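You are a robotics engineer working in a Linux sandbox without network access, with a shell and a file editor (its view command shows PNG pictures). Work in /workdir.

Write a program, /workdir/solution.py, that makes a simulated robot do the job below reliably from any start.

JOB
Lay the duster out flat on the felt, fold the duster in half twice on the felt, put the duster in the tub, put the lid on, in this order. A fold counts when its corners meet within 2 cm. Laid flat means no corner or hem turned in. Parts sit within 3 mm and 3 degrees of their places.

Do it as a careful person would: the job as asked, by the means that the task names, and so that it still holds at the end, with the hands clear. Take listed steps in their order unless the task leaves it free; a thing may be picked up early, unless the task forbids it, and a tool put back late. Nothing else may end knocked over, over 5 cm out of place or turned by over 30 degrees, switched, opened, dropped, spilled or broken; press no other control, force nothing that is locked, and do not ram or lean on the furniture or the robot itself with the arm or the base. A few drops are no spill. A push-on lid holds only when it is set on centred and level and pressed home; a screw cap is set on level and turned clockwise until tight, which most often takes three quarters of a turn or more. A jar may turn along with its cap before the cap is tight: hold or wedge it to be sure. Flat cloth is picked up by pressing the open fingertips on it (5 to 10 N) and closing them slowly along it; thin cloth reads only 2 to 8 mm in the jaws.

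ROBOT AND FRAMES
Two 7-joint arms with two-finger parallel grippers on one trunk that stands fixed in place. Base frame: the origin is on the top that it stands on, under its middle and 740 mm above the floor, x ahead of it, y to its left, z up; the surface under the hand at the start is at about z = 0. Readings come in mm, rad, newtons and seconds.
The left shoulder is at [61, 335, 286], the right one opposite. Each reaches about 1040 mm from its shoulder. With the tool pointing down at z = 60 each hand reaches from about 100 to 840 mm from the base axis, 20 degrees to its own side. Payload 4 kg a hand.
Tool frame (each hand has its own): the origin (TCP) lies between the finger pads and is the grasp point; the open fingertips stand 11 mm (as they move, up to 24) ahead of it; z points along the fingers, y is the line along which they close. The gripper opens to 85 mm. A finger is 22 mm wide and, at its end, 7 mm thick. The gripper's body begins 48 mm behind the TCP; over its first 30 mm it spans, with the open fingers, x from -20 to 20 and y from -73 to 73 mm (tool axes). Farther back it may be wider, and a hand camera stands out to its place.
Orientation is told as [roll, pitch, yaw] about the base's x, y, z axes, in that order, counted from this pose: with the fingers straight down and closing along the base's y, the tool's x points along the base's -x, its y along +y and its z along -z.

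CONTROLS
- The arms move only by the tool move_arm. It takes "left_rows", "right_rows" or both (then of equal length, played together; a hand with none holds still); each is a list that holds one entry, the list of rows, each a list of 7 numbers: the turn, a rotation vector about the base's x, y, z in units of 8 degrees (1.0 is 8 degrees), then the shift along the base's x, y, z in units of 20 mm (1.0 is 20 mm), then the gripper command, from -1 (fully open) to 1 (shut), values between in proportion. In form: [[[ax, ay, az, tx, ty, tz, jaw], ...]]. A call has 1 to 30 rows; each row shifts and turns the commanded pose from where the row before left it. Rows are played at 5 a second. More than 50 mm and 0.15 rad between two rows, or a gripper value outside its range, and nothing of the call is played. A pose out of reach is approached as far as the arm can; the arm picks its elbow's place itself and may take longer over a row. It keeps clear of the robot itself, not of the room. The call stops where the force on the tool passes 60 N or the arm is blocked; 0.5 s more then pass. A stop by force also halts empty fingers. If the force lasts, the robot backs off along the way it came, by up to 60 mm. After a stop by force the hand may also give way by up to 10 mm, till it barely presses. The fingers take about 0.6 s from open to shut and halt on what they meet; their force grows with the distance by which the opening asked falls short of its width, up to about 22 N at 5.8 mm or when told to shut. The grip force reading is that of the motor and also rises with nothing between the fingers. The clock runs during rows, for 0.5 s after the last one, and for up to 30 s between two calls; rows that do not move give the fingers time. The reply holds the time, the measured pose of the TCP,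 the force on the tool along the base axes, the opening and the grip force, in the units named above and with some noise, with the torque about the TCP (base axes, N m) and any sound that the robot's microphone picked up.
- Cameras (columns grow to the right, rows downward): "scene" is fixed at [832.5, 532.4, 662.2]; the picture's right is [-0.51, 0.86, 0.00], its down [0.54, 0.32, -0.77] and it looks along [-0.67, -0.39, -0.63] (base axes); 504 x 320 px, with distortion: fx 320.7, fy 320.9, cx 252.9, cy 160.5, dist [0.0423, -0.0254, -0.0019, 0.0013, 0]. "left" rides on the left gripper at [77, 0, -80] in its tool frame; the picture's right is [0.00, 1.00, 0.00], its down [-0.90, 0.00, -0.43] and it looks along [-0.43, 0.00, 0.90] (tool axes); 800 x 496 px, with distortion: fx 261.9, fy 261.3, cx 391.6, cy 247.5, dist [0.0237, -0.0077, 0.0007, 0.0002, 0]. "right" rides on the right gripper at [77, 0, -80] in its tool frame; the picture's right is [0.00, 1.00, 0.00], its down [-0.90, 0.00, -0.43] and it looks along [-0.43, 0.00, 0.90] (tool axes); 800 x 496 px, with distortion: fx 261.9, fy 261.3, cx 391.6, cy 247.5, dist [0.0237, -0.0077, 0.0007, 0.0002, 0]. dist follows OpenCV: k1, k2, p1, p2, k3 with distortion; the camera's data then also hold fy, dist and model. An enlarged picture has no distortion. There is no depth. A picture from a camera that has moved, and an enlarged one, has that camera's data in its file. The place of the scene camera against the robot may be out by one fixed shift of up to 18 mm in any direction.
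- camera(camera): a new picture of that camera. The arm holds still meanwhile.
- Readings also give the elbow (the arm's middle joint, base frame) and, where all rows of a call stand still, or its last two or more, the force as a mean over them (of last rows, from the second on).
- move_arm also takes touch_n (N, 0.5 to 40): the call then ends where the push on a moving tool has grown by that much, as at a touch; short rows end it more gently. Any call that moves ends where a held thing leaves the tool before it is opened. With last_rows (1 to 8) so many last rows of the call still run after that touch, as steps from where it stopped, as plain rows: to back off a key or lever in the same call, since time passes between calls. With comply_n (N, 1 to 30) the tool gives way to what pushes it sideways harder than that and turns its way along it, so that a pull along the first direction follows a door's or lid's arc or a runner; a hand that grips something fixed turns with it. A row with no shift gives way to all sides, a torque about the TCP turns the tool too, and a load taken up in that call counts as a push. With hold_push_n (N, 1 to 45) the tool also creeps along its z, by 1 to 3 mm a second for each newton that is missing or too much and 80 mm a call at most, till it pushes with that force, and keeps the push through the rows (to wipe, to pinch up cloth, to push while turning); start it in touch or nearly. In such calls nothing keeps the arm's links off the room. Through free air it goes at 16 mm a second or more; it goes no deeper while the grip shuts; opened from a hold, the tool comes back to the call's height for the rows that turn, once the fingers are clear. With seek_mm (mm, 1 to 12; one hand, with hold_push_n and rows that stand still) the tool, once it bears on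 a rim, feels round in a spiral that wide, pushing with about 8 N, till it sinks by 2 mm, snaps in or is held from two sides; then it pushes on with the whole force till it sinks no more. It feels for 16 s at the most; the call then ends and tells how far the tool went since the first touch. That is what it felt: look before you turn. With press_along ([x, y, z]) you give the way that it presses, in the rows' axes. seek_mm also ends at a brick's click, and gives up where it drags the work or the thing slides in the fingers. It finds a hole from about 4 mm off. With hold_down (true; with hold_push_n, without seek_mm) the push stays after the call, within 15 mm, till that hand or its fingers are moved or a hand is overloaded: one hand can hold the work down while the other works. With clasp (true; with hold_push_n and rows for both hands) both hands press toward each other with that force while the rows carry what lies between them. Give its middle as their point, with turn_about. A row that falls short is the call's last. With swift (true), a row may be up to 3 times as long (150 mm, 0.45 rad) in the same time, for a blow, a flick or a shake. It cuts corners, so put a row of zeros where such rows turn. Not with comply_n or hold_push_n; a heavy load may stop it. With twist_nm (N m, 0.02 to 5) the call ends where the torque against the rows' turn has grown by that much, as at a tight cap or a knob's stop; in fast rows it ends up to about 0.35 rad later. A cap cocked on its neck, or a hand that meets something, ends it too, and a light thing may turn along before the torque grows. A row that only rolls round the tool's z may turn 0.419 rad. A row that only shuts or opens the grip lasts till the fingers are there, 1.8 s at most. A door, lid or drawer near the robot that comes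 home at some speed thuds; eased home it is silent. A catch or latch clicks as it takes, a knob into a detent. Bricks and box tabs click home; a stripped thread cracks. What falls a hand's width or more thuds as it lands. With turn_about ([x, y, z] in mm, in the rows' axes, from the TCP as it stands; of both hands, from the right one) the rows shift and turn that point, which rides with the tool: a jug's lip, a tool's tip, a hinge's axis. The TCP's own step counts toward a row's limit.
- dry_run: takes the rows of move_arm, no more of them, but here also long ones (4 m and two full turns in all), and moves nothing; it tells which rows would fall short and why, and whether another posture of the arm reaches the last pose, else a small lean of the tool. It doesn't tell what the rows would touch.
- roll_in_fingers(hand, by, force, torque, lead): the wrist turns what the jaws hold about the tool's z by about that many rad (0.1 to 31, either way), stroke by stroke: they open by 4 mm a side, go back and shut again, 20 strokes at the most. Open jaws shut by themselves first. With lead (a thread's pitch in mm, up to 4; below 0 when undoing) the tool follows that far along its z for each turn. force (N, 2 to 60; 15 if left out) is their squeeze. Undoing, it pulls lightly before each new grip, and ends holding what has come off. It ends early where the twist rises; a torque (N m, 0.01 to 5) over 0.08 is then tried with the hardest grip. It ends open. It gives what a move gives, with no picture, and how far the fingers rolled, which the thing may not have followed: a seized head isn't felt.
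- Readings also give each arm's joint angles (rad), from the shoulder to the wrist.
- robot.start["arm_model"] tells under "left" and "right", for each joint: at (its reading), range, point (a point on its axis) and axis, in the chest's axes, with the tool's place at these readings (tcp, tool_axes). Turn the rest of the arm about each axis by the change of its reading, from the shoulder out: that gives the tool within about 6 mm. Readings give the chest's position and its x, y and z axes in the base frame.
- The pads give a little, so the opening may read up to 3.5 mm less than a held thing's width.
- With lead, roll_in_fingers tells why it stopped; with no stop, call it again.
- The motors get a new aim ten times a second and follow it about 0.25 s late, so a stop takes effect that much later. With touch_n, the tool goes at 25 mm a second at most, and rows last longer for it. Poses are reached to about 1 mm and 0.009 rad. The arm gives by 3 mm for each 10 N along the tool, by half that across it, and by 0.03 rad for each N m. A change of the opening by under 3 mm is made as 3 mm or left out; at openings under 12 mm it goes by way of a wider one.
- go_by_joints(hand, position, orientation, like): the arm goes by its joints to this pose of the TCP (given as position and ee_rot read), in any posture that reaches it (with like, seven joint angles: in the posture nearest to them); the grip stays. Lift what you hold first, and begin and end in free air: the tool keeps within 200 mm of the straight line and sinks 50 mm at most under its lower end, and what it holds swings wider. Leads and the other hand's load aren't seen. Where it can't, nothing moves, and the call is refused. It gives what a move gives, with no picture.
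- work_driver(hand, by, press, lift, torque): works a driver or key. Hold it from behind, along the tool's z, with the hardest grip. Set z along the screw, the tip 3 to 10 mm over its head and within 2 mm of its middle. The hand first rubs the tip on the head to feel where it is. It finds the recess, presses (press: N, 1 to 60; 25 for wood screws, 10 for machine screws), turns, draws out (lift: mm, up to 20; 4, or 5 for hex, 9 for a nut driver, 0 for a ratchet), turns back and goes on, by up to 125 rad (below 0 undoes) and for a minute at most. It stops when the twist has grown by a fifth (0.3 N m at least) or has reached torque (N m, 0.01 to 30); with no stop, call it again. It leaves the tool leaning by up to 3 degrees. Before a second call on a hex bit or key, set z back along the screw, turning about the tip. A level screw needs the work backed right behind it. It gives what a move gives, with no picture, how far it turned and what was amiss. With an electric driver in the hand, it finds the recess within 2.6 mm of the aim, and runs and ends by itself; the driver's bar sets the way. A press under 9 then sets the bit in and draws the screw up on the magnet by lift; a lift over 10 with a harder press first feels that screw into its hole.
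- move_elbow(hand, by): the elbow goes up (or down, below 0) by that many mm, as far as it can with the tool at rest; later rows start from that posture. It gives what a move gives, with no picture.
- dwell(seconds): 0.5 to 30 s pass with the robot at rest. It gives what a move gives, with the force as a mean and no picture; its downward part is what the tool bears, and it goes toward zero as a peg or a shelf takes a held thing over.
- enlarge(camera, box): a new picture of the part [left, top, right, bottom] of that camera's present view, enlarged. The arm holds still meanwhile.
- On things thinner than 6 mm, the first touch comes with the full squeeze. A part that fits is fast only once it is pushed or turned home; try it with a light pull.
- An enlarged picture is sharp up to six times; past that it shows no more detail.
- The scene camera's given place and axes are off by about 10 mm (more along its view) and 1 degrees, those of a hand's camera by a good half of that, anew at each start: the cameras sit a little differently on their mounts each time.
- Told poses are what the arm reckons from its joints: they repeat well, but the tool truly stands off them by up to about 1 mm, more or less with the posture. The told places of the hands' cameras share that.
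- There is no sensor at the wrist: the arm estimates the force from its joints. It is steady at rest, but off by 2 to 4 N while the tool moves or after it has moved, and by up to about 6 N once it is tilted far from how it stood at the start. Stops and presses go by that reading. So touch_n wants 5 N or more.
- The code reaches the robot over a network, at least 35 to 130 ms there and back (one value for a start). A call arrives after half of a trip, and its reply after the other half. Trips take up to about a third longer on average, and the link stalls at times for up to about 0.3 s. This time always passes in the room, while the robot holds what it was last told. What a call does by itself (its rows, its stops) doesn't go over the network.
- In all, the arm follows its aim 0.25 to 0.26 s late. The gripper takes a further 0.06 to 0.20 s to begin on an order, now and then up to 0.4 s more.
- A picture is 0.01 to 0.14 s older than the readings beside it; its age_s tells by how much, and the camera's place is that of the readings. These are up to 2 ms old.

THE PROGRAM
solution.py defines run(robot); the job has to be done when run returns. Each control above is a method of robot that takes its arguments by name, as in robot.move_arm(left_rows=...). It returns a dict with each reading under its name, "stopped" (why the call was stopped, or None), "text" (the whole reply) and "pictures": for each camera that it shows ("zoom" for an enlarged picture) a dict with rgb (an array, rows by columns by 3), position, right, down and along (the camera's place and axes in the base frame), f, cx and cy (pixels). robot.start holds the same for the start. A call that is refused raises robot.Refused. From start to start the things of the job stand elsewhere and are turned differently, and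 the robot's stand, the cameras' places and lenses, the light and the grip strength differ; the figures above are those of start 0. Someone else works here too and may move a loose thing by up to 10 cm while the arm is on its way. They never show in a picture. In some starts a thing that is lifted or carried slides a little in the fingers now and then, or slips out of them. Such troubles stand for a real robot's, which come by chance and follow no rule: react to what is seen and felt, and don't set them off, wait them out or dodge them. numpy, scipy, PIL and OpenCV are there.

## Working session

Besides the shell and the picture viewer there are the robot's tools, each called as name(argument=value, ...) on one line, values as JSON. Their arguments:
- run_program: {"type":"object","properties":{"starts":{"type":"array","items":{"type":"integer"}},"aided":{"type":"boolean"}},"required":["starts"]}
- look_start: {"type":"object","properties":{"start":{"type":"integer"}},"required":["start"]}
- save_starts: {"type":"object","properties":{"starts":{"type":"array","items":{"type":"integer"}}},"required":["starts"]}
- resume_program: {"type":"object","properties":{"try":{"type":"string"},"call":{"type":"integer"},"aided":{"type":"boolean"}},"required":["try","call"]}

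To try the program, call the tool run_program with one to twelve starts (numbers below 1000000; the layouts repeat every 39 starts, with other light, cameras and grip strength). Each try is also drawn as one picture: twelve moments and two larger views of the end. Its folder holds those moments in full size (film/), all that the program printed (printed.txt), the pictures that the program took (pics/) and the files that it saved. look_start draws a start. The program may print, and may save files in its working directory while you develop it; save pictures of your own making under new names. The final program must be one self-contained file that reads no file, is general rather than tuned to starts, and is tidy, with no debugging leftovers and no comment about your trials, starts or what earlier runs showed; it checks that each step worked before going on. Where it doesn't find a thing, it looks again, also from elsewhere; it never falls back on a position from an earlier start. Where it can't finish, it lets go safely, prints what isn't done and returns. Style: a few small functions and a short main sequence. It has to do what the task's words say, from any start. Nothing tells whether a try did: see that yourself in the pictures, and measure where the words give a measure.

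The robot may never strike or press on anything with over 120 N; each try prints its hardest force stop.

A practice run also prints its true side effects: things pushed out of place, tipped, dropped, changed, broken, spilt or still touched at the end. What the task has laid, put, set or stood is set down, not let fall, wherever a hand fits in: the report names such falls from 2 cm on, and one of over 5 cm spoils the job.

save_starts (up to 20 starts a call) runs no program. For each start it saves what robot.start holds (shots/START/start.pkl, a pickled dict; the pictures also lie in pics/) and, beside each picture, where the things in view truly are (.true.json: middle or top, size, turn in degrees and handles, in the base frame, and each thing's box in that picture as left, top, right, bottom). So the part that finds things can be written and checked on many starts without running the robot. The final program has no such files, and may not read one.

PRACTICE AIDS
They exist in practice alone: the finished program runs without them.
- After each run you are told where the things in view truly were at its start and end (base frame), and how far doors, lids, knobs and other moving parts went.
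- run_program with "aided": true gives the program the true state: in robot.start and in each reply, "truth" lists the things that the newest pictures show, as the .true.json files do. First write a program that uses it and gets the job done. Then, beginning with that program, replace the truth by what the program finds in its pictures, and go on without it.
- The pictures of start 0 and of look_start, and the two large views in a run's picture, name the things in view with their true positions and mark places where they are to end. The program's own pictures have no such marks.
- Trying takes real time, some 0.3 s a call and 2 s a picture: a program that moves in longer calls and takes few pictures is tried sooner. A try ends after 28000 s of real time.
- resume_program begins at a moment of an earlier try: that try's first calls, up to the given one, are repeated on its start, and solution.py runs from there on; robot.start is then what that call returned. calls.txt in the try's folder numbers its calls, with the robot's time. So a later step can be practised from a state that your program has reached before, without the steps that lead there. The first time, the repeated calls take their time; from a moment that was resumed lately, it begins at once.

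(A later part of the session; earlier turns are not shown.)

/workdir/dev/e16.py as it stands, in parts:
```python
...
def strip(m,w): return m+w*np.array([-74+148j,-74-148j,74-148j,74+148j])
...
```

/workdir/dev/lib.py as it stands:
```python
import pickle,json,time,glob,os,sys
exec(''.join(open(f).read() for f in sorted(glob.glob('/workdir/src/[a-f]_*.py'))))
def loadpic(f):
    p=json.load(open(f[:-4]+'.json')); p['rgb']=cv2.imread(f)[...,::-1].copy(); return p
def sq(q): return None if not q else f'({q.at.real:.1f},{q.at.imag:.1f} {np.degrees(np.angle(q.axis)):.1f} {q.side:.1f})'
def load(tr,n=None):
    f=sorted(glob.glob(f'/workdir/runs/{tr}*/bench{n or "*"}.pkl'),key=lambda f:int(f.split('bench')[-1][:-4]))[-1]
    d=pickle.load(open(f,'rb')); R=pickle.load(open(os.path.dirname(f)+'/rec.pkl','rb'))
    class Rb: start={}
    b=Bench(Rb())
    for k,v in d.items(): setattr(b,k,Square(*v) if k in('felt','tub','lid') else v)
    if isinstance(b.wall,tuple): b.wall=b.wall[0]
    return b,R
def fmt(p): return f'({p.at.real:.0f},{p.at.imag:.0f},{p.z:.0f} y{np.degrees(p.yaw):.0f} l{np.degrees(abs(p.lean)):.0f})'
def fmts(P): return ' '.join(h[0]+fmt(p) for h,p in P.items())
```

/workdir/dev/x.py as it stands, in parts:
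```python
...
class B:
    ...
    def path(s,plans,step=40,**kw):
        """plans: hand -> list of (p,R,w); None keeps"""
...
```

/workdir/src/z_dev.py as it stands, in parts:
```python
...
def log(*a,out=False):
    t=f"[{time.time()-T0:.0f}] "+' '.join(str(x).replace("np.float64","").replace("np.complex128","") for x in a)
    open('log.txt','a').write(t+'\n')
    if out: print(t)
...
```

```bash
cd /workdir; cat dev/flt.py; python dev/flt.py 138 | cut -c1-900
```

```text
exec(open('/workdir/dev/lib.py').read())
for run in sys.argv[1:]:
  for d in sorted(glob.glob(f'/workdir/runs/{run}_start*')):
    try: b,R=load(os.path.basename(d)+'/')
    except Exception as e:
        f=sorted(glob.glob(d+'/bench*.pkl'))
        if not f: continue
        dd=pickle.load(open(f[-1],'rb')); R=pickle.load(open(d+'/rec.pkl','rb'))
        class Rb: start={}
        b=Bench(Rb())
        for k,v in dd.items(): setattr(b,k,Square(*v) if k in('felt','tub','lid') else v)
    for i,r in enumerate(R):
        ring=r['ring']; a=area(ring)/297**2
        if a<0.9: continue
        q=quad_of(ring); t=r['truth']; C=np.array(t.get('own_corners',np.zeros((4,3))))
        sides=[round(np.linalg.norm(C[k]-C[k-1])) for k in range(4)]
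        print(os.path.basename(d)[4:],f'#{i+1} {a:.3f} open={t.get("lies_open")} flat={int(lies_flat(b,ring))} out {outside(b.felt,ring).max():.0f} minside {abs(q-np.roll(q,1)).min():.0f} turned',[round(c.blunt) for c in turned_in(ring)],'stray',max([round(s) for _,_,s in sides_of(ring,corners_of(ring))]),'true',sides,[round(z) for z in C[:,2]],r.get('tag',''))
start119 #3 0.960 open=0.97 flat=1 out -56 minside 287 turned [] stray 6 true [280, 296, 286, 282] [1, 4, 1, 15] 
start119 #8 0.934 open=0.93 flat=0 out -13 minside 273 turned [32, 12, 1] stray 15 true [270, 289, 264, 246] [1, 5, 1, 12] sweep
start119 #9 0.940 open=0.94 flat=0 out -13 minside 274 turned [18, 11] stray 11 true [277, 289, 285, 267] [1, 5, 1, 13] turn 2h
start119 #11 0.960 open=0.96 flat=0 out -2 minside 283 turned [10] stray 16 true [274, 286, 282, 273] [7, 2, 13, 1] sweep
start119 #12 0.956 open=0.96 flat=0 out -4 minside 282 turned [13] stray 17 true [273, 286, 282, 272] [7, 2, 13, 1] turn 2h
start119 #21 0.953 open=0.94 flat=0 out -6 minside 283 turned [20] stray 14 true [275, 257, 280, 289] [1, 13, 1, 6] sweep
start119 #22 0.965 open=0.97 flat=1 out -4 minside 287 turned [] stray 8 true [289, 284, 280, 289] [1, 13, 1, 6] 
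start119 #23 0.964 open=0.97 flat=0 out 10 minside 280 turned [] stray 14 true [284, 291, 285, 291] [1, 12, 1, 8]  2h
start119 #24 0.978 open=0.98 flat=1 out 2 minside 286 turned [] stray 5 true [293, 289, 294, 292] [1, 6, 1, 7]  2h
start119 #25 0.961 open=0.96 flat=0 out -14 minside 284 turned [10] stray 19 true [271, 284, 291, 289] [2, 8, 1, 6] sweep
start119 #26 0.969 open=0.97 flat=1 out -13 minside 284 turned [] stray 11 true [288, 285, 291, 289] [1, 8, 1, 6] 
start119 #31 0.946 open=0.95 flat=0 out -2 minside 285 turned [14] stray 12 true [284, 292, 257, 276] [1, 6, 1, 8] sweep
start119 #32 0.944 open=0.94 flat=0 out -3 minside 284 turned [] stray 11 true [287, 291, 260, 272] [1, 6, 1, 8] smooth
start119 #33 0.936 open=0.93 flat=0 out -5 minside 280 turned [] stray 11 true [284, 287, 263, 281] [1, 7, 1, 7]  2h
start119 #34 0.932 open=0.93 flat=0 out -13 minside 267 turned [] stray 8 true [287, 287, 257, 289] [1, 7, 1, 6] smooth
start119 #35 0.936 open=0.93 flat=0 out -4 minside 274 turned [] stray 8 true [287, 286, 262, 286] [1, 7, 1, 5] turn
start119 #36 0.937 open=0.93 flat=0 out -4 minside 275 turned [] stray 9 true [287, 286, 262, 286] [1, 7, 1, 5] smooth
start119 #37 0.926 open=0.94 flat=0 out 5 minside 270 turned [] stray 10 true [289, 290, 255, 283] [1, 7, 1, 6]  2h
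start119 #38 0.913 open=0.9 flat=0 out -4 minside 275 turned [21] stray 7 true [253, 287, 256, 254] [1, 7, 1, 1] sweep
start119 #40 0.951 open=0.96 flat=0 out -5 minside 278 turned [16] stray 13 true [283, 293, 265, 281] [1, 8, 1, 11] sweep
start119 #41 0.952 open=0.96 flat=0 out -6 minside 278 turned [] stray 11 true [287, 293, 265, 288] [1, 8, 1, 8] 
start121 #6 0.926 open=0.93 flat=0 out -4 minside 280 turned [22, 38] stray 38 true [272, 219, 249, 250] [1, 1, 1, 1] sweep
start121 #7 0.943 open=0.96 flat=0 out -29 minside 278 turned [32] stray 9 true [292, 251, 254, 248] [1, 1, 1, 1] turn 2h
start121 #11 0.929 open=0.94 flat=0 out -7 minside 282 turned [] stray 14 true [289, 260, 276, 274] [1, 25, 1, 15] smooth
start121 #12 0.966 open=0.97 flat=1 out 5 minside 287 turned [] stray 7 true [293, 279, 289, 293] [2, 20, 1, 5] 
start121 #13 0.967 open=0.97 flat=1 out 5 minside 287 turned [] stray 6 true [291, 287, 288, 290] [8, 4, 1, 4] 
start121 #14 0.949 open=0.95 flat=0 out 7 minside 270 turned [] stray 18 true [293, 289, 282, 289] [1, 4, 1, 7]  2h
start121 #15 0.972 open=0.98 flat=0 out -11 minside 287 turned [20] stray 15 true [279, 289, 292, 275] [9, 3, 2, 1] sweep
start121 #16 0.966 open=0.97 flat=0 out 12 minside 285 turned [15] stray 7 true [281, 282, 294, 279] [14, 3, 2, 1] sweep
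start121 #17 0.914 open=0.92 flat=0 out 46 minside 270 turned [15] stray 19 true [267, 266, 296, 266] [15, 3, 1, 1]  2h
start121 #18 0.953 open=0.95 flat=0 out -19 minside 286 turned [26] stray 9 true [273, 292, 286, 272] [9, 4, 14, 1] sweep
start121 #19 0.960 open=0.96 flat=1 out -18 minside 288 turned [] stray 8 true [284, 292, 286, 282] [9, 4, 14, 1] 
start121 #20 0.959 open=0.96 flat=1 out -15 minside 286 turned [] stray 10 true [284, 292, 286, 282] [9, 4, 14, 1]  2h
start121 #21 0.973 open=0.98 flat=0 out -12 minside 293 turned [21] stray 26 true [268, 289, 291, 260] [9, 3, 15, 1] sweep
start122 #4 0.949 open=0.96 flat=0 out 19 minside 288 turned [13] stray 10 true [285, 281, 284, 282] [1, 1, 3, 14] turn 2h
start122 #9 0.943 open=0.95 flat=0 out -7 minside 285 turned [13] stray 16 true [279, 283, 278, 284] [9, 1, 2, 1] sweep
start122 #10 0.948 open=0.95 flat=0 out -6 minside 285 turned [] stray 12 true [279, 288, 282, 284] [9, 2, 2, 1] smooth
start122 #11 0.956 open=0.96 flat=1 out -6 minside 289 turned [] stray 8 true [291, 290, 282, 289] [7, 3, 3, 1] 
start122 #24 0.941 open=0.95 flat=0 out -10 minside 285 turned [11, 20] stray 22 true [269, 279, 282, 266] [3, 1, 7, 1] sweep
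start122 #25 0.949 open=0.96 flat=0 out -5 minside 287 turned [14] stray 17 true [274, 285, 283, 270] [3, 1, 7, 1] turn 2h
start122 #33 0.921 open=0.93 flat=0 out -1 minside 284 turned [32, 16] stray 35 true [233, 277, 289, 249] [1, 1, 9, 1] sweep
start122 #34 0.918 open=0.92 flat=0 out -23 minside 270 turned [21, 11] stray 9 true [255, 285, 289, 248] [1, 1, 10, 1] turn 2h
start126 #4 0.951 open=0.96 flat=0 out -25 minside 285 turned [13] stray 7 true [288, 275, 274, 288] [9, 1, 3, 1] sweep
start126 #5 0.948 open=0.95 flat=0 out -25 minside 286 turned [10] stray 16 true [288, 276, 273, 288] [9, 1, 3, 1] smooth
start126 #6 0.953 open=0.96 flat=0 out -23 minside 288 turned [6] stray 6 true [296, 278, 277, 286] [3, 1, 1, 1] turn 2h
start126 #9 0.961 open=0.97 flat=0 out -22 minside 284 turned [20, 10] stray 9 true [275, 282, 273, 281] [1, 1, 9, 18] sweep
start126 #10 0.972 open=0.97 flat=0 out 0 minside 292 turned [15, 11] stray 14 true [280, 283, 281, 276] [1, 3, 10, 10] turn 2h
start126 #14 0.924 open=0.92 flat=0 out -15 minside 280 turned [16, 35] stray 5 true [280, 263, 260, 262] [4, 1, 3, 1] sweep
start126 #15 0.929 open=0.93 flat=0 out -16 minside 281 turned [15, 32] stray 5 true [280, 274, 260, 262] [4, 1, 3, 1] turn 2h
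start126 #20 0.961 open=0.96 flat=0 out -19 minside 289 turned [12] stray 16 true [267, 289, 279, 279] [1, 3, 1, 9] sweep
start126 #21 0.959 open=0.96 flat=0 out -18 minside 288 turned [10, 8] stray 9 true [274, 289, 279, 285] [1, 3, 1, 18] smooth
start126 #22 0.982 open=0.99 flat=1 out -31 minside 292 turned [] stray 8 true [283, 287, 291, 287] [1, 4, 1, 19] 
start126 #33 0.927 open=0.92 flat=0 out 4 minside 282 turned [19, 14] stray 14 true [266, 259, 276, 269] [3, 8, 6, 1] sweep
start126 #34 0.940 open=0.94 flat=0 out 3 minside 283 turned [12] stray 10 true [269, 280, 279, 269] [3, 8, 7, 1] smooth
start126 #35 0.951 open=0.95 flat=0 out 6 minside 288 turned [14] stray 5 true [275, 287, 283, 277] [3, 10, 7, 1] turn 2h
start126 #38 0.958 open=0.95 flat=0 out -14 minside 283 turned [14] stray 13 true [286, 273, 284, 287] [1, 1, 3, 9] sweep
start126 #39 0.956 open=0.95 flat=0 out -13 minside 282 turned [11] stray 9 true [286, 275, 285, 287] [1, 2, 3, 9] smooth
start126 #40 0.973 open=0.97 flat=0 out -11 minside 291 turned [15] stray 9 true [289, 284, 285, 284] [1, 1, 6, 10] turn 2h
start126 #42 0.956 open=0.95 flat=0 out -30 minside 288 turned [10, 26] stray 22 true [288, 275, 272, 286] [1, 3, 7, 1] sweep
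start126 #43 0.979 open=0.98 flat=0 out -20 minside 291 turned [14] stray 12 true [293, 284, 285, 289] [1, 3, 7, 1] turn 2h
start129 #4 0.953 open=0.96 flat=0 out 16 minside 283 turned [9] stray 12 true [288, 282, 285, 282] [1, 1, 6, 2] sweep
start129 #5 0.966 open=0.98 flat=0 out 20 minside 285 turned [] stray 8 true [286, 289, 295, 284] [1, 1, 5, 1]  2h
start129 #6 0.963 open=0.97 flat=1 out -19 minside 286 turned [] stray 9 true [288, 286, 285, 284] [1, 1, 8, 1] 
start129 #15 0.954 open=0.95 flat=1 out -2 minside 284 turned [] stray 8 true [286, 284, 291, 284] [8, 1, 1, 1] 
start129 #25 0.903 open=0.91 flat=0 out -5 minside 281 turned [12, 15, 40] stray 11 true [217, 271, 260, 242] [1, 1, 11, 4] sweep
start129 #26 0.931 open=0.93 flat=0 out 0 minside 287 turned [12, 37] stray 15 true [229, 275, 266, 247] [2, 1, 11, 1] turn 2h
start129 #28 0.953 open=0.95 flat=0 out -2 minside 280 turned [12, 20] stray 11 true [278, 275, 268, 278] [12, 9, 4, 1] sweep
start129 #29 0.957 open=0.95 flat=0 out -2 minside 281 turned [7] stray 8 true [285, 280, 275, 286] [13, 12, 4, 1] smooth
start129 #30 0.975 open=0.98 flat=1 out -2 minside 290 turned [] stray 10 true [285, 282, 286, 288] [10, 12, 1, 1] 
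start129 #34 0.935 open=0.93 flat=0 out -33 minside 278 turned [13, 24] stray 13 true [276, 270, 272, 279] [3, 4, 3, 1] sweep
start134 #7 0.912 open=0.92 flat=0 out -20 minside 267 turned [17, 10] stray 16 true [279, 266, 250, 282] [1, 5, 1, 1] sweep
start134 #8 0.914 open=0.92 flat=0 out -17 minside 271 turned [21, 10] stray 8 true [279, 265, 250, 281] [1, 4, 1, 1] turn 2h
start134 #11 0.960 open=0.97 flat=1 out -10 minside 285 turned [] stray 14 true [280, 280, 291, 285] [1, 11, 5, 1] 
start134 #12 0.932 open=0.94 flat=0 out -21 minside 282 turned [17, 19] stray 23 true [275, 227, 282, 281] [1, 17, 1, 3] sweep
start134 #13 0.955 open=0.97 flat=1 out -11 minside 288 turned [] stray 11 true [286, 274, 290, 282] [1, 15, 1, 3] 
start134 #18 0.911 open=0.91 flat=0 out -30 minside 267 turned [24] stray 19 true [258, 272, 286, 253] [3, 2, 8, 4] sweep
start134 #19 0.921 open=0.93 flat=0 out -30 minside 270 turned [29] stray 16 true [264, 272, 287, 254] [3, 2, 8, 7] turn 2h
start134 #22 0.939 open=0.94 flat=0 out -25 minside 285 turned [20] stray 26 true [275, 278, 286, 267] [4, 2, 1, 17] sweep
start134 #23 0.942 open=0.94 flat=0 out -26 minside 284 turned [] stray 7 true [284, 278, 286, 280] [4, 2, 1, 15] smooth
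start134 #24 0.982 open=0.99 flat=1 out -21 minside 293 turned [] stray 5 true [288, 290, 290, 285] [3, 1, 1, 17] 
start134 #25 0.954 open=0.96 flat=0 out -12 minside 288 turned [15] stray 15 true [278, 283, 287, 260] [4, 1, 1, 15] sweep
start134 #26 0.954 open=0.96 flat=1 out -12 minside 286 turned [] stray 11 true [285, 283, 287, 268] [4, 1, 1, 16] 
start136 #4 0.950 open=0.96 flat=0 out -1 minside 289 turned [16] stray 12 true [290, 276, 284, 276] [1, 2, 2, 7] sweep
start136 #5 0.954 open=0.97 flat=1 out -2 minside 289 turned [] stray 9 true [290, 286, 285, 276] [1, 5, 2, 7] 
start136 #10 0.926 open=0.92 flat=0 out -43 minside 286 turned [26, 21, 17] stray 27 true [236, 267, 271, 276] [1, 1, 1, 1] sweep
start136 #11 0.945 open=0.96 flat=0 out -44 minside 288 turned [10, 13, 10] stray 16 true [249, 279, 287, 281] [1, 4, 1, 2] turn 2h
start136 #13 0.977 open=0.98 flat=1 out -4 minside 291 turned [] stray 9 true [288, 285, 287, 284] [2, 9, 9, 1] 
start136 #21 0.908 open=0.92 flat=0 out -19 minside 271 turned [16, 26] stray 9 true [268, 255, 271, 265] [1, 1, 1, 1] turn
start136 #22 0.908 open=0.92 flat=0 out -19 minside 271 turned [16, 26] stray 9 true [268, 255, 271, 265] [1, 1, 1, 1] sweep
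start136 #24 0.942 open=0.94 flat=0 out -17 minside 284 turned [8, 15] stray 12 true [284, 272, 283, 283] [1, 8, 1, 1] sweep
start136 #25 0.943 open=0.95 flat=0 out -16 minside 284 turned [14] stray 13 true [283, 276, 282, 283] [1, 4, 1, 1] turn 2h
start136 #28 0.955 open=0.96 flat=0 out -11 minside 288 turned [13] stray 14 true [285, 282, 282, 285] [2, 5, 2, 9] sweep
start136 #29 0.961 open=0.97 flat=1 out -12 minside 288 turned [] stray 11 true [285, 284, 288, 285] [2, 6, 2, 9] 
start136 #33 0.955 open=0.95 flat=0 out -8 minside 290 turned [24, 12] stray 11 true [269, 284, 282, 274] [1, 1, 3, 4] sweep
start136 #34 0.961 open=0.96 flat=0 out 20 minside 290 turned [17, 12] stray 11 true [282, 283, 282, 276] [3, 1, 3, 3] turn
start136 #35 0.962 open=0.96 flat=0 out 19 minside 290 turned [16, 13] stray 11 true [282, 283, 282, 276] [3, 1, 3, 3] sweep
start136 #36 0.965 open=0.96 flat=0 out 16 minside 291 turned [20] stray 10 true [279, 284, 285, 276] [3, 4, 3, 1]  2h
start136 #37 0.944 open=0.95 flat=0 out -10 minside 286 turned [36, 14, 10] stray 11 true [281, 282, 253, 276] [2, 1, 2, 1] sweep
start136 #38 0.950 open=0.96 flat=0 out -3 minside 280 turned [21] stray 7 true [289, 280, 256, 282] [2, 1, 2, 7] turn 2h
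start136 #41 0.939 open=0.94 flat=0 out -10 minside 285 turned [11] stray 8 true [289, 285, 283, 272] [1, 1, 1, 6] sweep
start136 #42 0.937 open=0.94 flat=0 out -10 minside 283 turned [11] stray 9 true [286, 285, 283, 274] [1, 1, 1, 5] 
start137 #8 0.917 open=0.92 flat=0 out -23 minside 282 turned [14] stray 13 true [270, 264, 289, 262] [1, 3, 1, 18] sweep
start137 #9 0.925 open=0.93 flat=0 out -23 minside 281 turned [10] stray 13 true [282, 266, 289, 271] [1, 3, 1, 11] smooth
start137 #10 0.970 open=0.97 flat=1 out -14 minside 291 turned [] stray 6 true [282, 292, 291, 287] [1, 3, 1, 11] 
start137 #11 0.973 open=0.98 flat=1 out -29 minside 285 turned [] stray 14 true [289, 293, 289, 287] [1, 4, 1, 15] 
start137 #20 0.911 open=0.91 flat=0 out -8 minside 270 turned [22, 8, 33] stray 21 true [276, 243, 230, 276] [1, 1, 1, 8] sweep
start137 #21 0.949 open=0.94 flat=0 out -18 minside 291 turned [33, 10] stray 8 true [287, 237, 252, 283] [1, 1, 1, 13] turn 2h
start137 #24 0.962 open=0.97 flat=0 out 17 minside 288 turned [13, 19] stray 25 true [288, 253, 268, 285] [7, 22, 4, 1] sweep
start137 #25 0.969 open=0.97 flat=0 out 30 minside 290 turned [11, 23] stray 8 true [292, 250, 264, 288] [7, 20, 5, 1]  2h
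start137 #26 0.952 open=0.95 flat=0 out 33 minside 290 turned [23] stray 6 true [289, 252, 261, 289] [-4, 21, 5, 1]  2h
start137 #29 0.922 open=0.92 flat=0 out -23 minside 280 turned [12, 15, 35] stray 11 true [276, 237, 243, 270] [1, 20, 1, 1] sweep
start137 #30 0.945 open=0.95 flat=0 out -28 minside 288 turned [14, 25] stray 8 true [275, 252, 260, 267] [1, 26, 2, 1] turn 2h
start137 #33 0.957 open=0.96 flat=0 out -27 minside 288 turned [29, 15] stray 18 true [276, 249, 251, 267] [3, 1, 2, 13] sweep
start137 #34 0.953 open=0.96 flat=0 out -25 minside 288 turned [32] stray 8 true [284, 249, 248, 275] [3, 1, 2, 11] turn 2h
start137 #37 0.973 open=0.97 flat=0 out -5 minside 288 turned [11] stray 10 true [287, 280, 284, 282] [4, 13, 1, 1] sweep
start137 #38 0.973 open=0.97 flat=0 out -4 minside 287 turned [10] stray 12 true [287, 280, 284, 282] [4, 14, 1, 1] smooth
start137 #39 0.976 open=0.98 flat=1 out 0 minside 292 turned [] stray 8 true [289, 279, 285, 294] [4, 14, 1, 1] 
start143 #3 0.940 open=0.94 flat=0 out -7 minside 278 turned [10] stray 12 true [282, 275, 285, 287] [5, 1, 2, 1] sweep
start143 #4 0.942 open=0.95 flat=0 out -7 minside 278 turned [] stray 13 true [282, 272, 289, 287] [5, 2, 2, 1] smooth
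start143 #5 0.962 open=0.97 flat=1 out -6 minside 289 turned [] stray 5 true [294, 291, 287, 286] [2, 3, 2, 1] 
start143 #16 0.948 open=0.95 flat=0 out -10 minside 283 turned [8] stray 8 true [292, 288, 278, 269] [4, 6, 1, 4] sweep
start143 #17 0.954 open=0.96 flat=1 out -9 minside 286 turned [] stray 8 true [292, 287, 284, 276] [4, 6, 1, 4] 
start143 #22 0.939 open=0.93 flat=0 out -4 minside 284 turned [16, 19] stray 12 true [277, 245, 282, 286] [1, 6, 3, 10] sweep
start143 #23 0.957 open=0.95 flat=0 out 11 minside 288 turned [10] stray 11 true [284, 279, 286, 282] [1, 1, 3, 10] turn 2h
start143 #25 0.953 open=0.96 flat=0 out 12 minside 287 turned [] stray 8 true [282, 285, 282, 283] [1, 9, 1, 9]  2h
start143 #26 0.963 open=0.97 flat=1 out -13 minside 286 turned [] stray 6 true [284, 287, 282, 292] [1, 10, 1, 5] 
start143 #37 0.901 open=0.9 flat=0 out 28 minside 277 turned [32, 26] stray 42 true [255, 266, 264, 238] [2, 7, 1, 1]  2h
start143 #39 0.922 open=0.92 flat=0 out 2 minside 282 turned [26, 29, 8] stray 31 true [251, 263, 268, 251] [1, 8, 1, 1]  2h
start145 #15 0.932 open=0.93 flat=0 out -14 minside 283 turned [] stray 14 true [268, 279, 282, 273] [2, 2, 3, 1] smooth
start145 #16 0.959 open=0.97 flat=1 out -10 minside 288 turned [] stray 7 true [286, 288, 290, 284] [1, 4, 5, 1] 
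start145 #29 0.908 open=0.91 flat=0 out 10 minside 280 turned [24, 19] stray 35 true [262, 267, 256, 266] [1, 4, 1, 1] sweep
start145 #32 0.939 open=0.95 flat=0 out -36 minside 283 turned [19, 12, 19] stray 17 true [272, 277, 245, 261] [1, 3, 1, 1] turn 2h
start145 #35 0.948 open=0.94 flat=0 out -9 minside 279 turned [19] stray 12 true [290, 274, 272, 281] [1, 5, 7, 4] 
start148 #4 0.941 open=0.96 flat=0 out -24 minside 282 turned [] stray 8 true [292, 290, 286, 286] [1, 4, 1, 1] smooth
start148 #5 0.943 open=0.95 flat=0 out -22 minside 283 turned [] stray 7 true [286, 289, 290, 291] [1, 4, 1, 1] turn 2h
start148 #7 0.968 open=0.98 flat=0 out -7 minside 288 turned [18] stray 3 true [292, 289, 282, 296] [7, 17, 1, 6] sweep
start148 #8 0.972 open=0.98 flat=1 out -0 minside 287 turned [] stray 6 true [292, 289, 280, 293] [7, 18, 1, 6] 
start148 #14 0.902 open=0.91 flat=0 out 6 minside 277 turned [42] stray 8 true [244, 285, 269, 241] [1, 5, 1, 1] sweep
start148 #15 0.946 open=0.95 flat=0 out 2 minside 286 turned [32] stray 5 true [264, 286, 285, 256] [1, 5, 1, 1] turn 2h
start148 #24 0.924 open=0.92 flat=0 out -11 minside 278 turned [19, 26] stray 19 true [277, 271, 269, 263] [1, 1, 5, 12] sweep
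start148 #25 0.954 open=0.96 flat=0 out -8 minside 286 turned [20] stray 15 true [282, 280, 284, 279] [1, 1, 6, 6] turn 2h
start148 #28 0.970 open=0.97 flat=1 out -17 minside 289 turned [] stray 7 true [286, 282, 286, 290] [9, 10, 1, 1] 
```

```bash
cd /workdir; cat > dev/seq.py <<'EOF'
import sys,glob,re,os
for run in sys.argv[1:]:
  for d in sorted(glob.glob(f'/workdir/runs/{run}_start*' if '_' not in run else f'/workdir/runs/{run}')):
    out=[]; 
    for l in open(d+'/log.txt'):
        l=l.split('] ',1)[-1].strip()
        m=re.match(r'#(\d+) n(\d+) t(\d+) area ([0-9.]+)',l)
        if m: out.append(f' {m[3]}:{m[4][2:4] if m[4][0]=="0" else "99"}'); continue
        if l.startswith('move V3'): out.append('/'+('2' if ' l(' in l.split('->')[0] and ' r(' in l.split('->')[0] else '1')+'d'+l.split()[3].split('.')[0])
        elif l.startswith('sweep'): out.append('/sw')
        elif l.startswith('smooth'): out.append('/sm')
        elif l.startswith('turn'): out.append('/T')
        elif l.startswith('best_fold'): out.append('/F')
        elif l.startswith('HITCH'): out.append('!'+{'the pinch did':'hold','the pinch too':'none','the duster sl':'slip','there is no w':'noway','the duster ha':'moved','a corner stay':'tuck','a corner does':'corner','the pinch mis':'layer','the duster li':'reach'}.get(' '.join(l.split()[2:])[:13],' '.join(l.split()[2:])[:22]))
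        elif l.startswith('packet'): out.append('[P'+l.split()[1]+' '+(l.split('SPREAD')[1].split()[0] if 'SPREAD' in l else '')+']\n     ')
        elif l.startswith('folded? 297'): out.append('[S'+l.split()[2]+']')
        elif l.startswith('tubbed'): out.append('['+l+']')
        elif l.startswith('EXC'): out.append(' '+l[:40])
    print(os.path.basename(d)+''.join(out))
EOF
python dev/seq.py 138
```

```text
138_start119 36:25/2d6 90:58/2d1 133:96/F 175:49[S1]/F 212:27[P0 33]
     /1d10 249:38/2d4 292:82/2d1 336:93/sw/sw/sw 383:94/T/2d0 422:73/2d0 463:96/sw 479:95/T/2d0 515:67/sw 532:67/2d0!hold 560:67/2d4 603:64/2d0!hold 634:65/2d3 680:67/2d0!hold 708:68/2d3 752:68/2d1 802:95/sw 824:96/F!tuck 908:96/2d0!hold 938:97/2d2 980:96/sw 996:96/F 1042:48[S1]/F 1078:29[P0 80]
     /1d10 1123:53/2d3 1162:73/2d0 1199:94/sw 1215:94/sm 1249:93/2d1 1286:93/sm 1308:93/T!reach 1314:93/sm 1360:92/2d0 1398:91/sw 1416:89/2d1 1453:95/sw 1469:95/sm EXC SystemError('time limit') [('run', 1
138_start121 30:23/1d10!hold 68:24/1d16!hold 97:25/1d22 135:35/2d3 194:80/2d0 238:92/sw/sw 271:94/T/2d0 312:72/sw!the right hand did not 340:73/2d2 388:71/2d3 440:92/sm 470:96/F!tuck 532:96/F!tuck 599:94/2d2 647:97/sw!the right hand did not 672:96/sw!the right hand did not 703:91/2d4 763:95/sw!the right hand did not 789:96/F!corner 806:95/2d1 843:97/sw!the right hand did not 878:36/2d6 938:37/2d5!the left hand did not  1008:44/2d4!hold 1046:45/2d4 1088:58/2d3!noway 1114:58/2d5 1155:47/2d3 1202:46/2d4!noway 1229:47/2d5!the left hand did not  1284:49/1d11 1324:31/2d4 1382:37/2d10!noway 1407:38/2d7 1455:39/2d7!noway 1486:39/2d8 EXC SystemError('time limit') [('run', 1
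138_start122 79:23/2d9 157:35/2d2 198:89/sw/sw 236:94/T/2d0 274:64/2d1!hold 300:65/2d0 356:66/2d2!hold 390:67/2d3 428:94/sw 448:94/sm 478:95/F 515:49[S1]/F 548:25[P0 38]
     /1d10 584:34/2d1 634:43/2d2!hold 689:45/2d5!hold 751:45/2d5 799:48/2d3 840:50/2d4!hold 876:52/2d4 922:49/2d3 968:79/2d2!hold 1000:85/2d3 1043:94/sw/sw 1075:94/T/2d0 1109:68/sw 1133:68/2d3!hold 1165:68/2d0!slip 1217:28/2d2 1285:32/2d2 1321:74/2d5 1359:83/2d5 1402:92/sw/sw 1439:91/T/2d0 1472:67/sw 1487:68/2d0 EXC SystemError('time limit') [('run', 1
138_start124 31:24/2d4!noway 67:26/1d17 108:35/2d3!slip 153:26/2d6!noway 183:26/2d2!the left hand did not  241:49/2d4 294:77/2d7 345:84/2d2!noway 375:85/2d5!noway 401:86/2d3!noway 435:86/2d6!noway 466:84/2d3!noway 495:85/2d4!no clear way for the r 533:85/2d4!noway 565:84/2d5!noway 592:84/2d5 644:88/sw/sw/sw/sw 712:82/2d4!noway 737:84/2d3!noway 766:83/2d3!the right hand did not 812:23/2d7!noway 859:35/2d4!noway 889:34/2d5!noway 949:37/2d5!noway 982:36/2d7!noway 1013:37/2d4!noway 1044:36/2d5!the right hand did not 1088:43/2d6!no clear way for the r 1121:43/2d5!noway 1151:44/2d3!noway 1184:44/2d3!the left hand did not  1250:52/2d5!noway 1283:51/2d7!noway 1314:52/2d5!noway 1343:52/2d5 1403:52/2d3 1442:69/2d3 1486:85/T/2d0 EXC IndexError('list index out of range'
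138_start126 43:26/1d11 103:34/2d5 152:79/2d1 190:95/sw 208:94/sm 241:95/T/2d0 278:68/sw 296:68/2d0 340:96/sw/sw 373:97/T/2d0 409:69/2d1!hold 437:68/2d0 476:66/2d2 528:92/sw/sw 565:92/T/2d0 602:63/sw 617:64/2d0!hold 646:66/2d1 693:66/2d2 736:96/sw 757:95/sm 791:98/F 835:48[S1]/F!moved 851:48[S1]/F!moved 869:48[S1]/F 902:25[P0 20]
     /1d11 936:44/2d5 980:87/2d3 1028:85/T/2d0 1065:53/sw 1080:53/2d8 1121:59/2d3 1164:92/sw/sw 1198:94/sm 1248:95/T/2d0 1286:66/sw 1302:66/2d0 1346:95/sw 1365:95/sm 1387:97/T/2d0 1421:73/2d0 1459:95/sw/sw 1493:97/T/2d0 EXC SystemError('time limit') [('run', 1
138_start129 38:22/2d3 80:47/2d3 124:68/2d2 159:95/sw 176:96/2d1 212:96/F 256:50[S1]/F 291:28[P0 74]
     /1d10 326:42/2d3 371:40/2d5 406:52/2d4 450:49/2d5 496:73/2d2 540:76/2d1 577:95/F 621:49[S0]/2d0 665:42/2d1 716:45/2d2 757:44/2d3 805:45/2d2!hold 836:46/2d3 880:46/2d1 926:46/2d4 982:49/2d3 1018:90/sw/sw/sw 1062:93/T/2d0 1094:66/2d1 1130:95/sw/sw 1158:95/sm 1175:97/F 1215:50[S1]/F 1251:26[P0 34]
     /1d11 1284:58/2d3 1326:93/sw/sw!the duster is not to b 1438:03/1d17!none 1482:03/1d24 EXC SystemError('time limit') [('run', 1
138_start134 53:24/1d10 104:38/2d1!no clear way for the r 143:38/2d1 182:74/2d2!hold 208:74/2d5 251:72/2d2 291:91/sw/sw 322:91/T/2d0 358:67/sw 375:67/2d3 413:96/F!tuck 479:93/sw/sw 517:95/F 554:49[S1]/F!the left hand did not  593:13[S0]/1d14 658:37/2d4 708:56/2d4 750:91/sw 771:92/T/2d0 807:66/sw 828:67/2d2 873:93/sw 892:94/sm 942:98/F!the left hand did not  1015:95/sw 1038:95/F 1078:46[S1]/F!the left hand did not  1119:20[S0]/2d7!noway 1168:21/2d6!noway 1210:17/2d8 1260:32/2d4 1302:54/2d3 1344:75/2d5 1385:67/2d5 1430:67/2d5 1477:72/2d4 EXC SystemError('time limit') [('run', 1
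138_start136 35:25/1d11 86:43/2d2!hold 114:45/2d3 166:95/sw 183:95/F 221:48[S1]/F 255:26[P0 76]
     /1d14 292:45/2d2 336:81/2d1 382:92/sw/sw/sw 426:94/T/2d0 461:72/2d2 502:97/F 543:47[S1]/F 577:26[P0 35]
     /1d13 611:41/2d2 650:58/2d2 693:35/2d4 736:71/2d2 777:89/sw/sw/sw 822:90/T!reach 828:90/sw/sw 860:66/2d5 904:94/sw/sw 938:94/T/2d0 978:68/sw 994:69/2d0 1034:95/sw 1050:96/F 1094:49[S1]/F 1128:26[P0 70]
     /1d11 1162:54/2d2 1217:95/sw/sw 1247:96/T!reach 1253:96/sw/sw 1288:96/2d0 1326:94/sw/sw/sw 1375:95/T/2d0 1408:67/sw 1424:57/2d1 1466:93/sw 1483:93/sm EXC SystemError('time limit') [('run', 1
138_start137 38:23/1d11 83:36/2d1 129:49/2d3!slip 166:32/2d3 217:33/2d5 259:50/2d2 305:71/2d2 357:91/sw 373:92/sm 418:97/F!tuck 489:97/F 531:49[S1]/F!moved 554:50[S1]/F!moved 573:50[S1]/F 608:24[P1 18]
     [tubbed 1 SPREAD 19]/1d0 679:41/2d4 724:52/2d2 767:86/2d1 810:91/sw/sw/sw 858:94/T/2d0 892:67/sw 911:69/2d2 963:96/sw/sw 995:96/2d0!hold 1026:95/2d3!slip 1064:32/2d7 1113:58/2d1 1162:92/sw/sw/sw 1210:94/T/2d0 1242:67/sw 1259:57/2d3 1301:95/sw/sw 1332:95/T/2d0 1372:68/sw 1391:67/2d1 1435:97/sw 1457:97/sm 1478:97/F EXC SystemError('time limit') [('run', 1
138_start143 28:22/2d5 79:54/2d1 120:94/sw 136:94/sm 173:96/F 209:50[S1]/F 240:26[P0 46]
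     /1d11 274:44/2d1 318:49/2d1 367:45/2d1 408:45/2d4 443:45/2d4 483:49/2d3 519:52/2d3 560:88/2d2 596:94/sw 612:95/F 647:47[S1]/F 686:26[P0 37]
     /1d13 719:34/2d2 762:53/2d1 801:93/sw/sw 832:95/T/2d0 873:70/2d1 908:95/2d1 943:96/F 981:50[S1]/F 1012:27[P0 75]
     /1d10 1045:31/2d5 1088:38/2d6 1129:87/2d1!slip 1168:43/2d6 1217:50/2d5 1266:57/2d3 1307:70/2d2 1352:71/2d4 1396:90/2d4!hold 1426:89/sw/sw 1459:92/2d3!slip 1497:84/2d5 EXC SystemError('time limit') [('run', 1
138_start145 51:25/2d5!noway 86:25/1d17 136:31/2d4 185:42/2d5 231:41/2d5 273:40/2d5 314:42/2d4 349:46/2d6 390:46/2d6 441:30/2d2 483:47/2d2 523:46/2d3 560:47/2d5 600:88/2d2 640:93/sm 694:95/F 737:48[S1]/F 773:29[P0 92]
     /2d8 809:27/2d8 850:48/2d5 889:69/2d3 932:86/2d2 967:89/sw/sw/sw 1021:21/1d12 1070:33/2d4 1124:36/2d6 1174:57/2d3 1213:64/2d2 1249:90/sw/sw 1294:79/2d5 1346:89/sw/sw 1402:93/T/2d0 1440:67/sw 1457:67/2d0 1497:94/sw EXC SystemError('time limit') [('run', 1
138_start148 33:24/2d4 81:57/2d4 119:86/2d1 166:94/sm 198:94/T/2d0 235:67/2d0 275:96/sw 292:97/F 337:49[S1]/F 371:30[P0 112]
     /1d11 406:45/2d1 449:49/2d2 489:76/2d3 526:90/sw 543:94/T/2d0 571:66/sw 587:55/2d1!hold 614:60/2d0 652:62/2d2 689:63/2d2!slip 729:26/2d5 774:41/2d2 816:50/2d3 858:92/sw/sw 887:95/T/2d0 927:65/sw 943:66/2d1 980:97/F 1022:49[S1]/F 1056:25[P1 17]
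     [tubbed 1 SPREAD 23]
```

```bash
cd /workdir; cat dev/rec.py; PACK=1 W=200 C=10 python dev/rec.py 138 143:7-16 129:16-25 122:14-23 145:3-12 136:7-10 148:10-13
```

```text
# rec.py RUN starts [first last] : montage of recorded looks
exec(open('/workdir/dev/lib.py').read())
run=sys.argv[1]; W=int(os.environ.get('W',250)); cols=int(os.environ.get('C',8)); ims=[]
for s in sys.argv[2].split(','):
    s,_,sel=s.partition(':')
    R=pickle.load(open(glob.glob(f'/workdir/runs/{run}_*start{s}*/rec.pkl')[0] if s else glob.glob(f'/workdir/runs/{run}*/rec.pkl')[0],'rb')); idx=list(range(len(R)))
    if sel: a,_,b=sel.partition('-'); idx=idx[int(a)-1:int(b or a)]
    for i in idx:
        r=R[i]; im=np.ascontiguousarray(r['img'][...,::-1]); n=im.shape[0]
        im=np.clip((im.astype(float)-30)*1.35,0,255).astype(np.uint8)
        px=lambda p:(int(round(((p-r['P0'])/r['ax']).real)),int(round(-((p-r['P0'])/r['ax']).imag)))
        for k,c in enumerate(r['truth'].get('own_corners',[])): cv2.circle(im,px(complex(*c[:2])),7,(0,0,255),2)
        for g in r.get('grips',[]): cv2.drawMarker(im,px(g),(255,0,0),cv2.MARKER_CROSS,22,3)
        m=r['ring'].mean(); x,y=px(m); h=int(os.environ.get('H',235)); im=cv2.copyMakeBorder(im,400,400,400,400,0)[y+400-h:y+400+h,x+400-h:x+400+h]
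        im=cv2.resize(im,(W,W),interpolation=cv2.INTER_AREA); cv2.putText(im,f"{s}#{i+1} {area(r['ring'])/297**2:.2f} {r.get('tag','')}",(3,13),0,0.45,(255,255,255),1); ims.append(im)
    while len(ims)%cols and not os.environ.get('PACK'): ims.append(np.zeros((W,W,3),np.uint8))
while len(ims)%cols: ims.append(np.zeros((W,W,3),np.uint8))
cv2.imwrite('/workdir/view/m.png',np.vstack([np.hstack(ims[i:i+cols]) for i in range(0,len(ims),cols)]))
```

View /workdir/view/m.png

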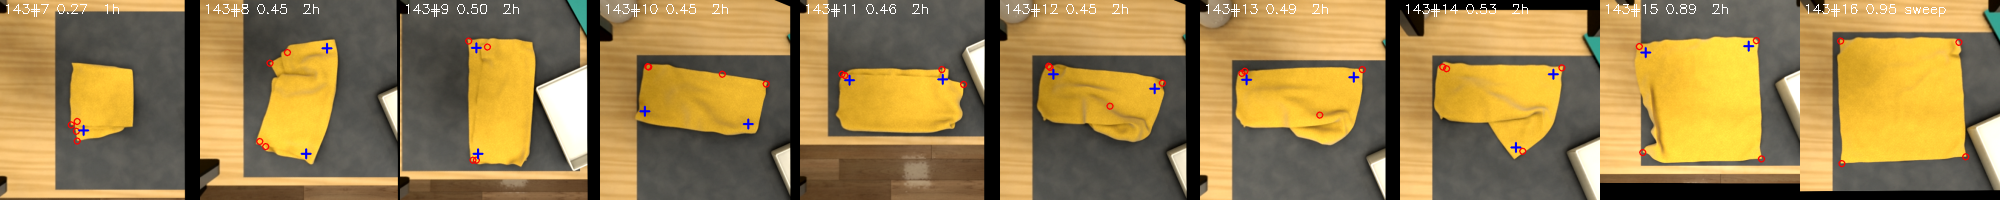

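```bash
cd /workdir; PACK=1 W=200 C=10 python dev/rec.py 138 143:7-16,129:15-24,122:12-21,145:3-12,136:6-10,148:9-13,119:4-8,126:25-29
```

```text
(no output)
```

View /workdir/view/m.png

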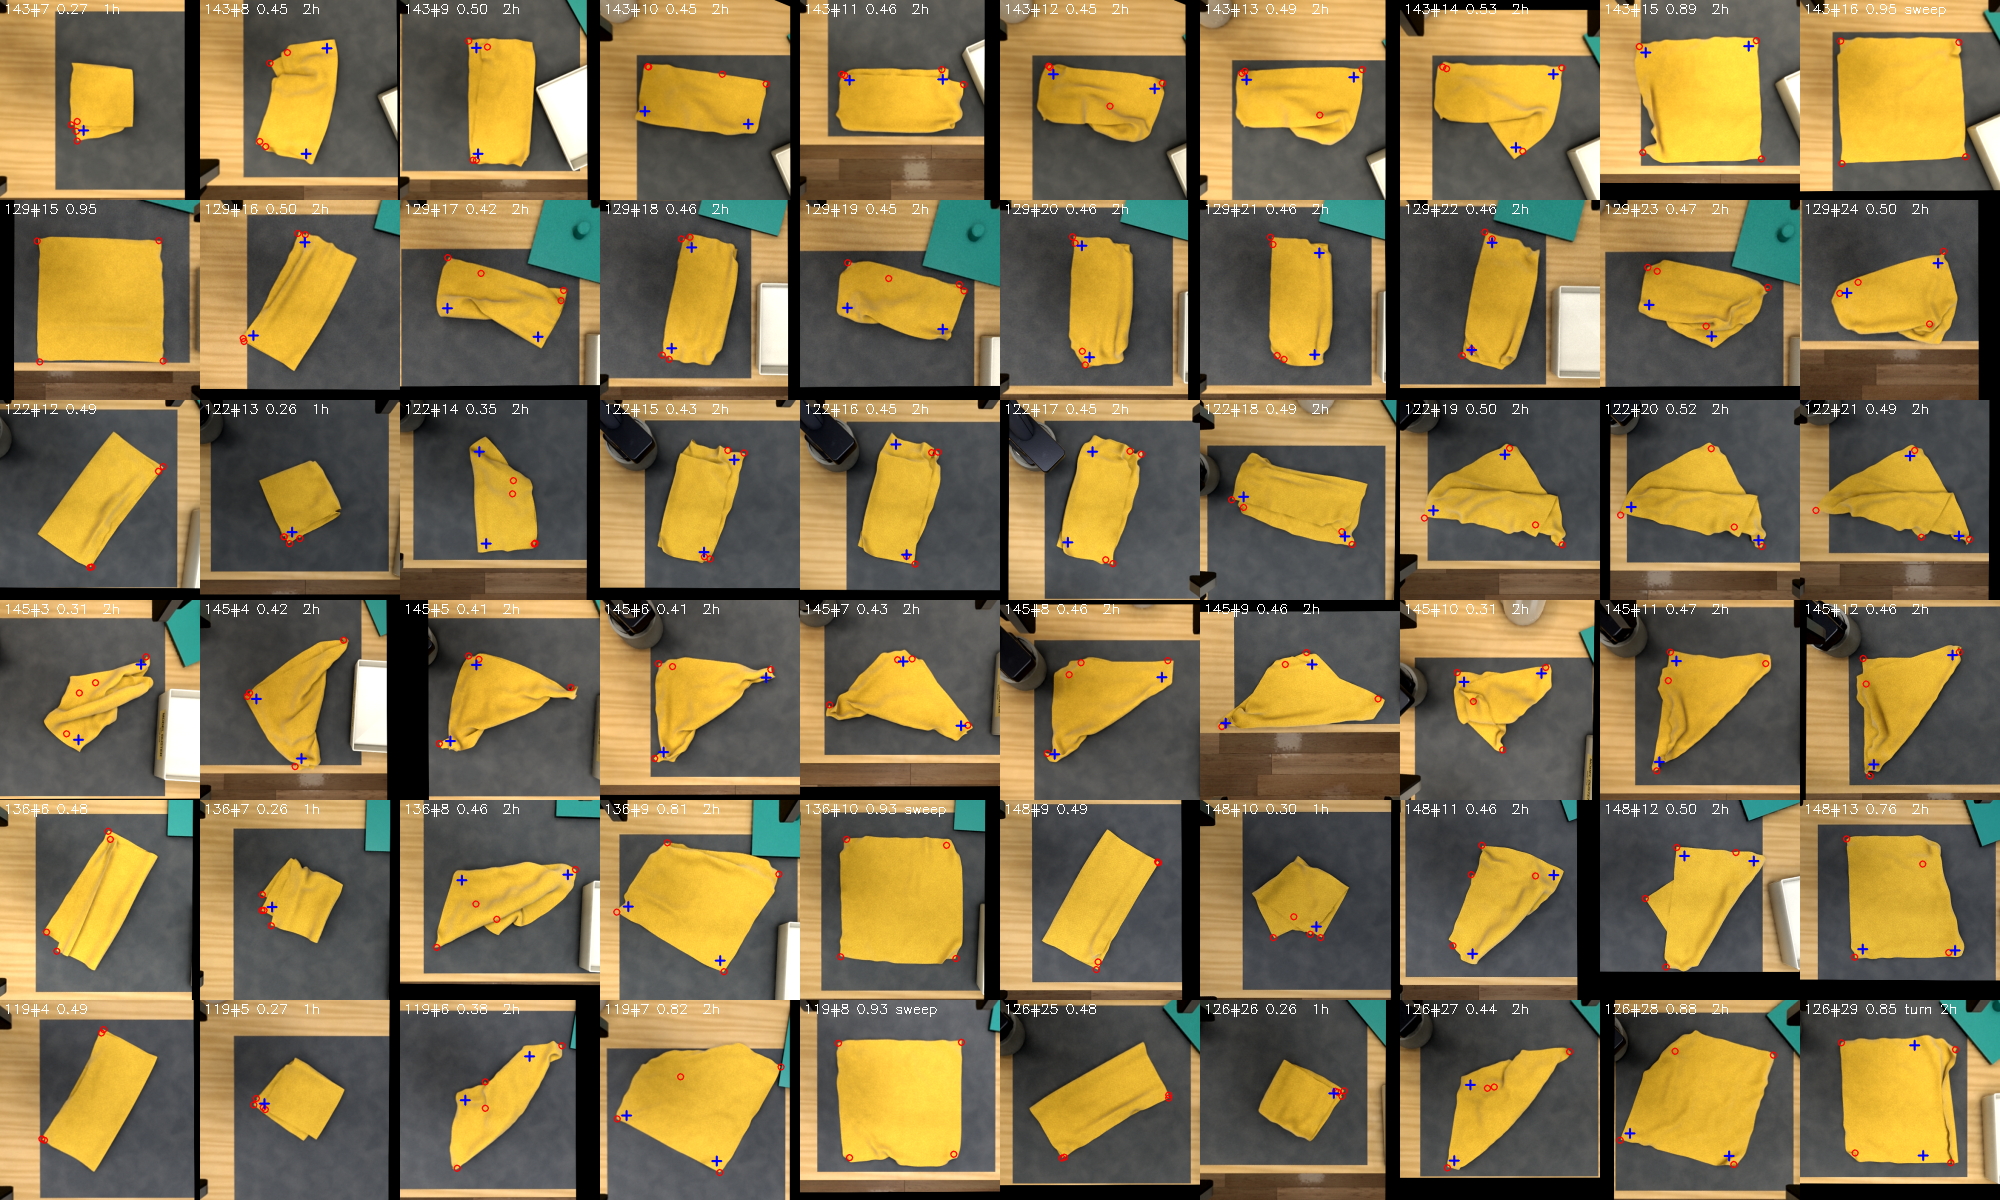

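```bash
cd /workdir; PACK=1 H=190 W=330 C=6 python dev/rec.py 138 119:9,119:12,119:35,121:7,122:4,122:25,122:34,126:6,126:10,126:15,126:35,126:40,126:43,129:26,134:8,134:19,136:11,136:25,136:34,136:38,137:21,143:23,148:5,148:25
```

```text
(no output)
```

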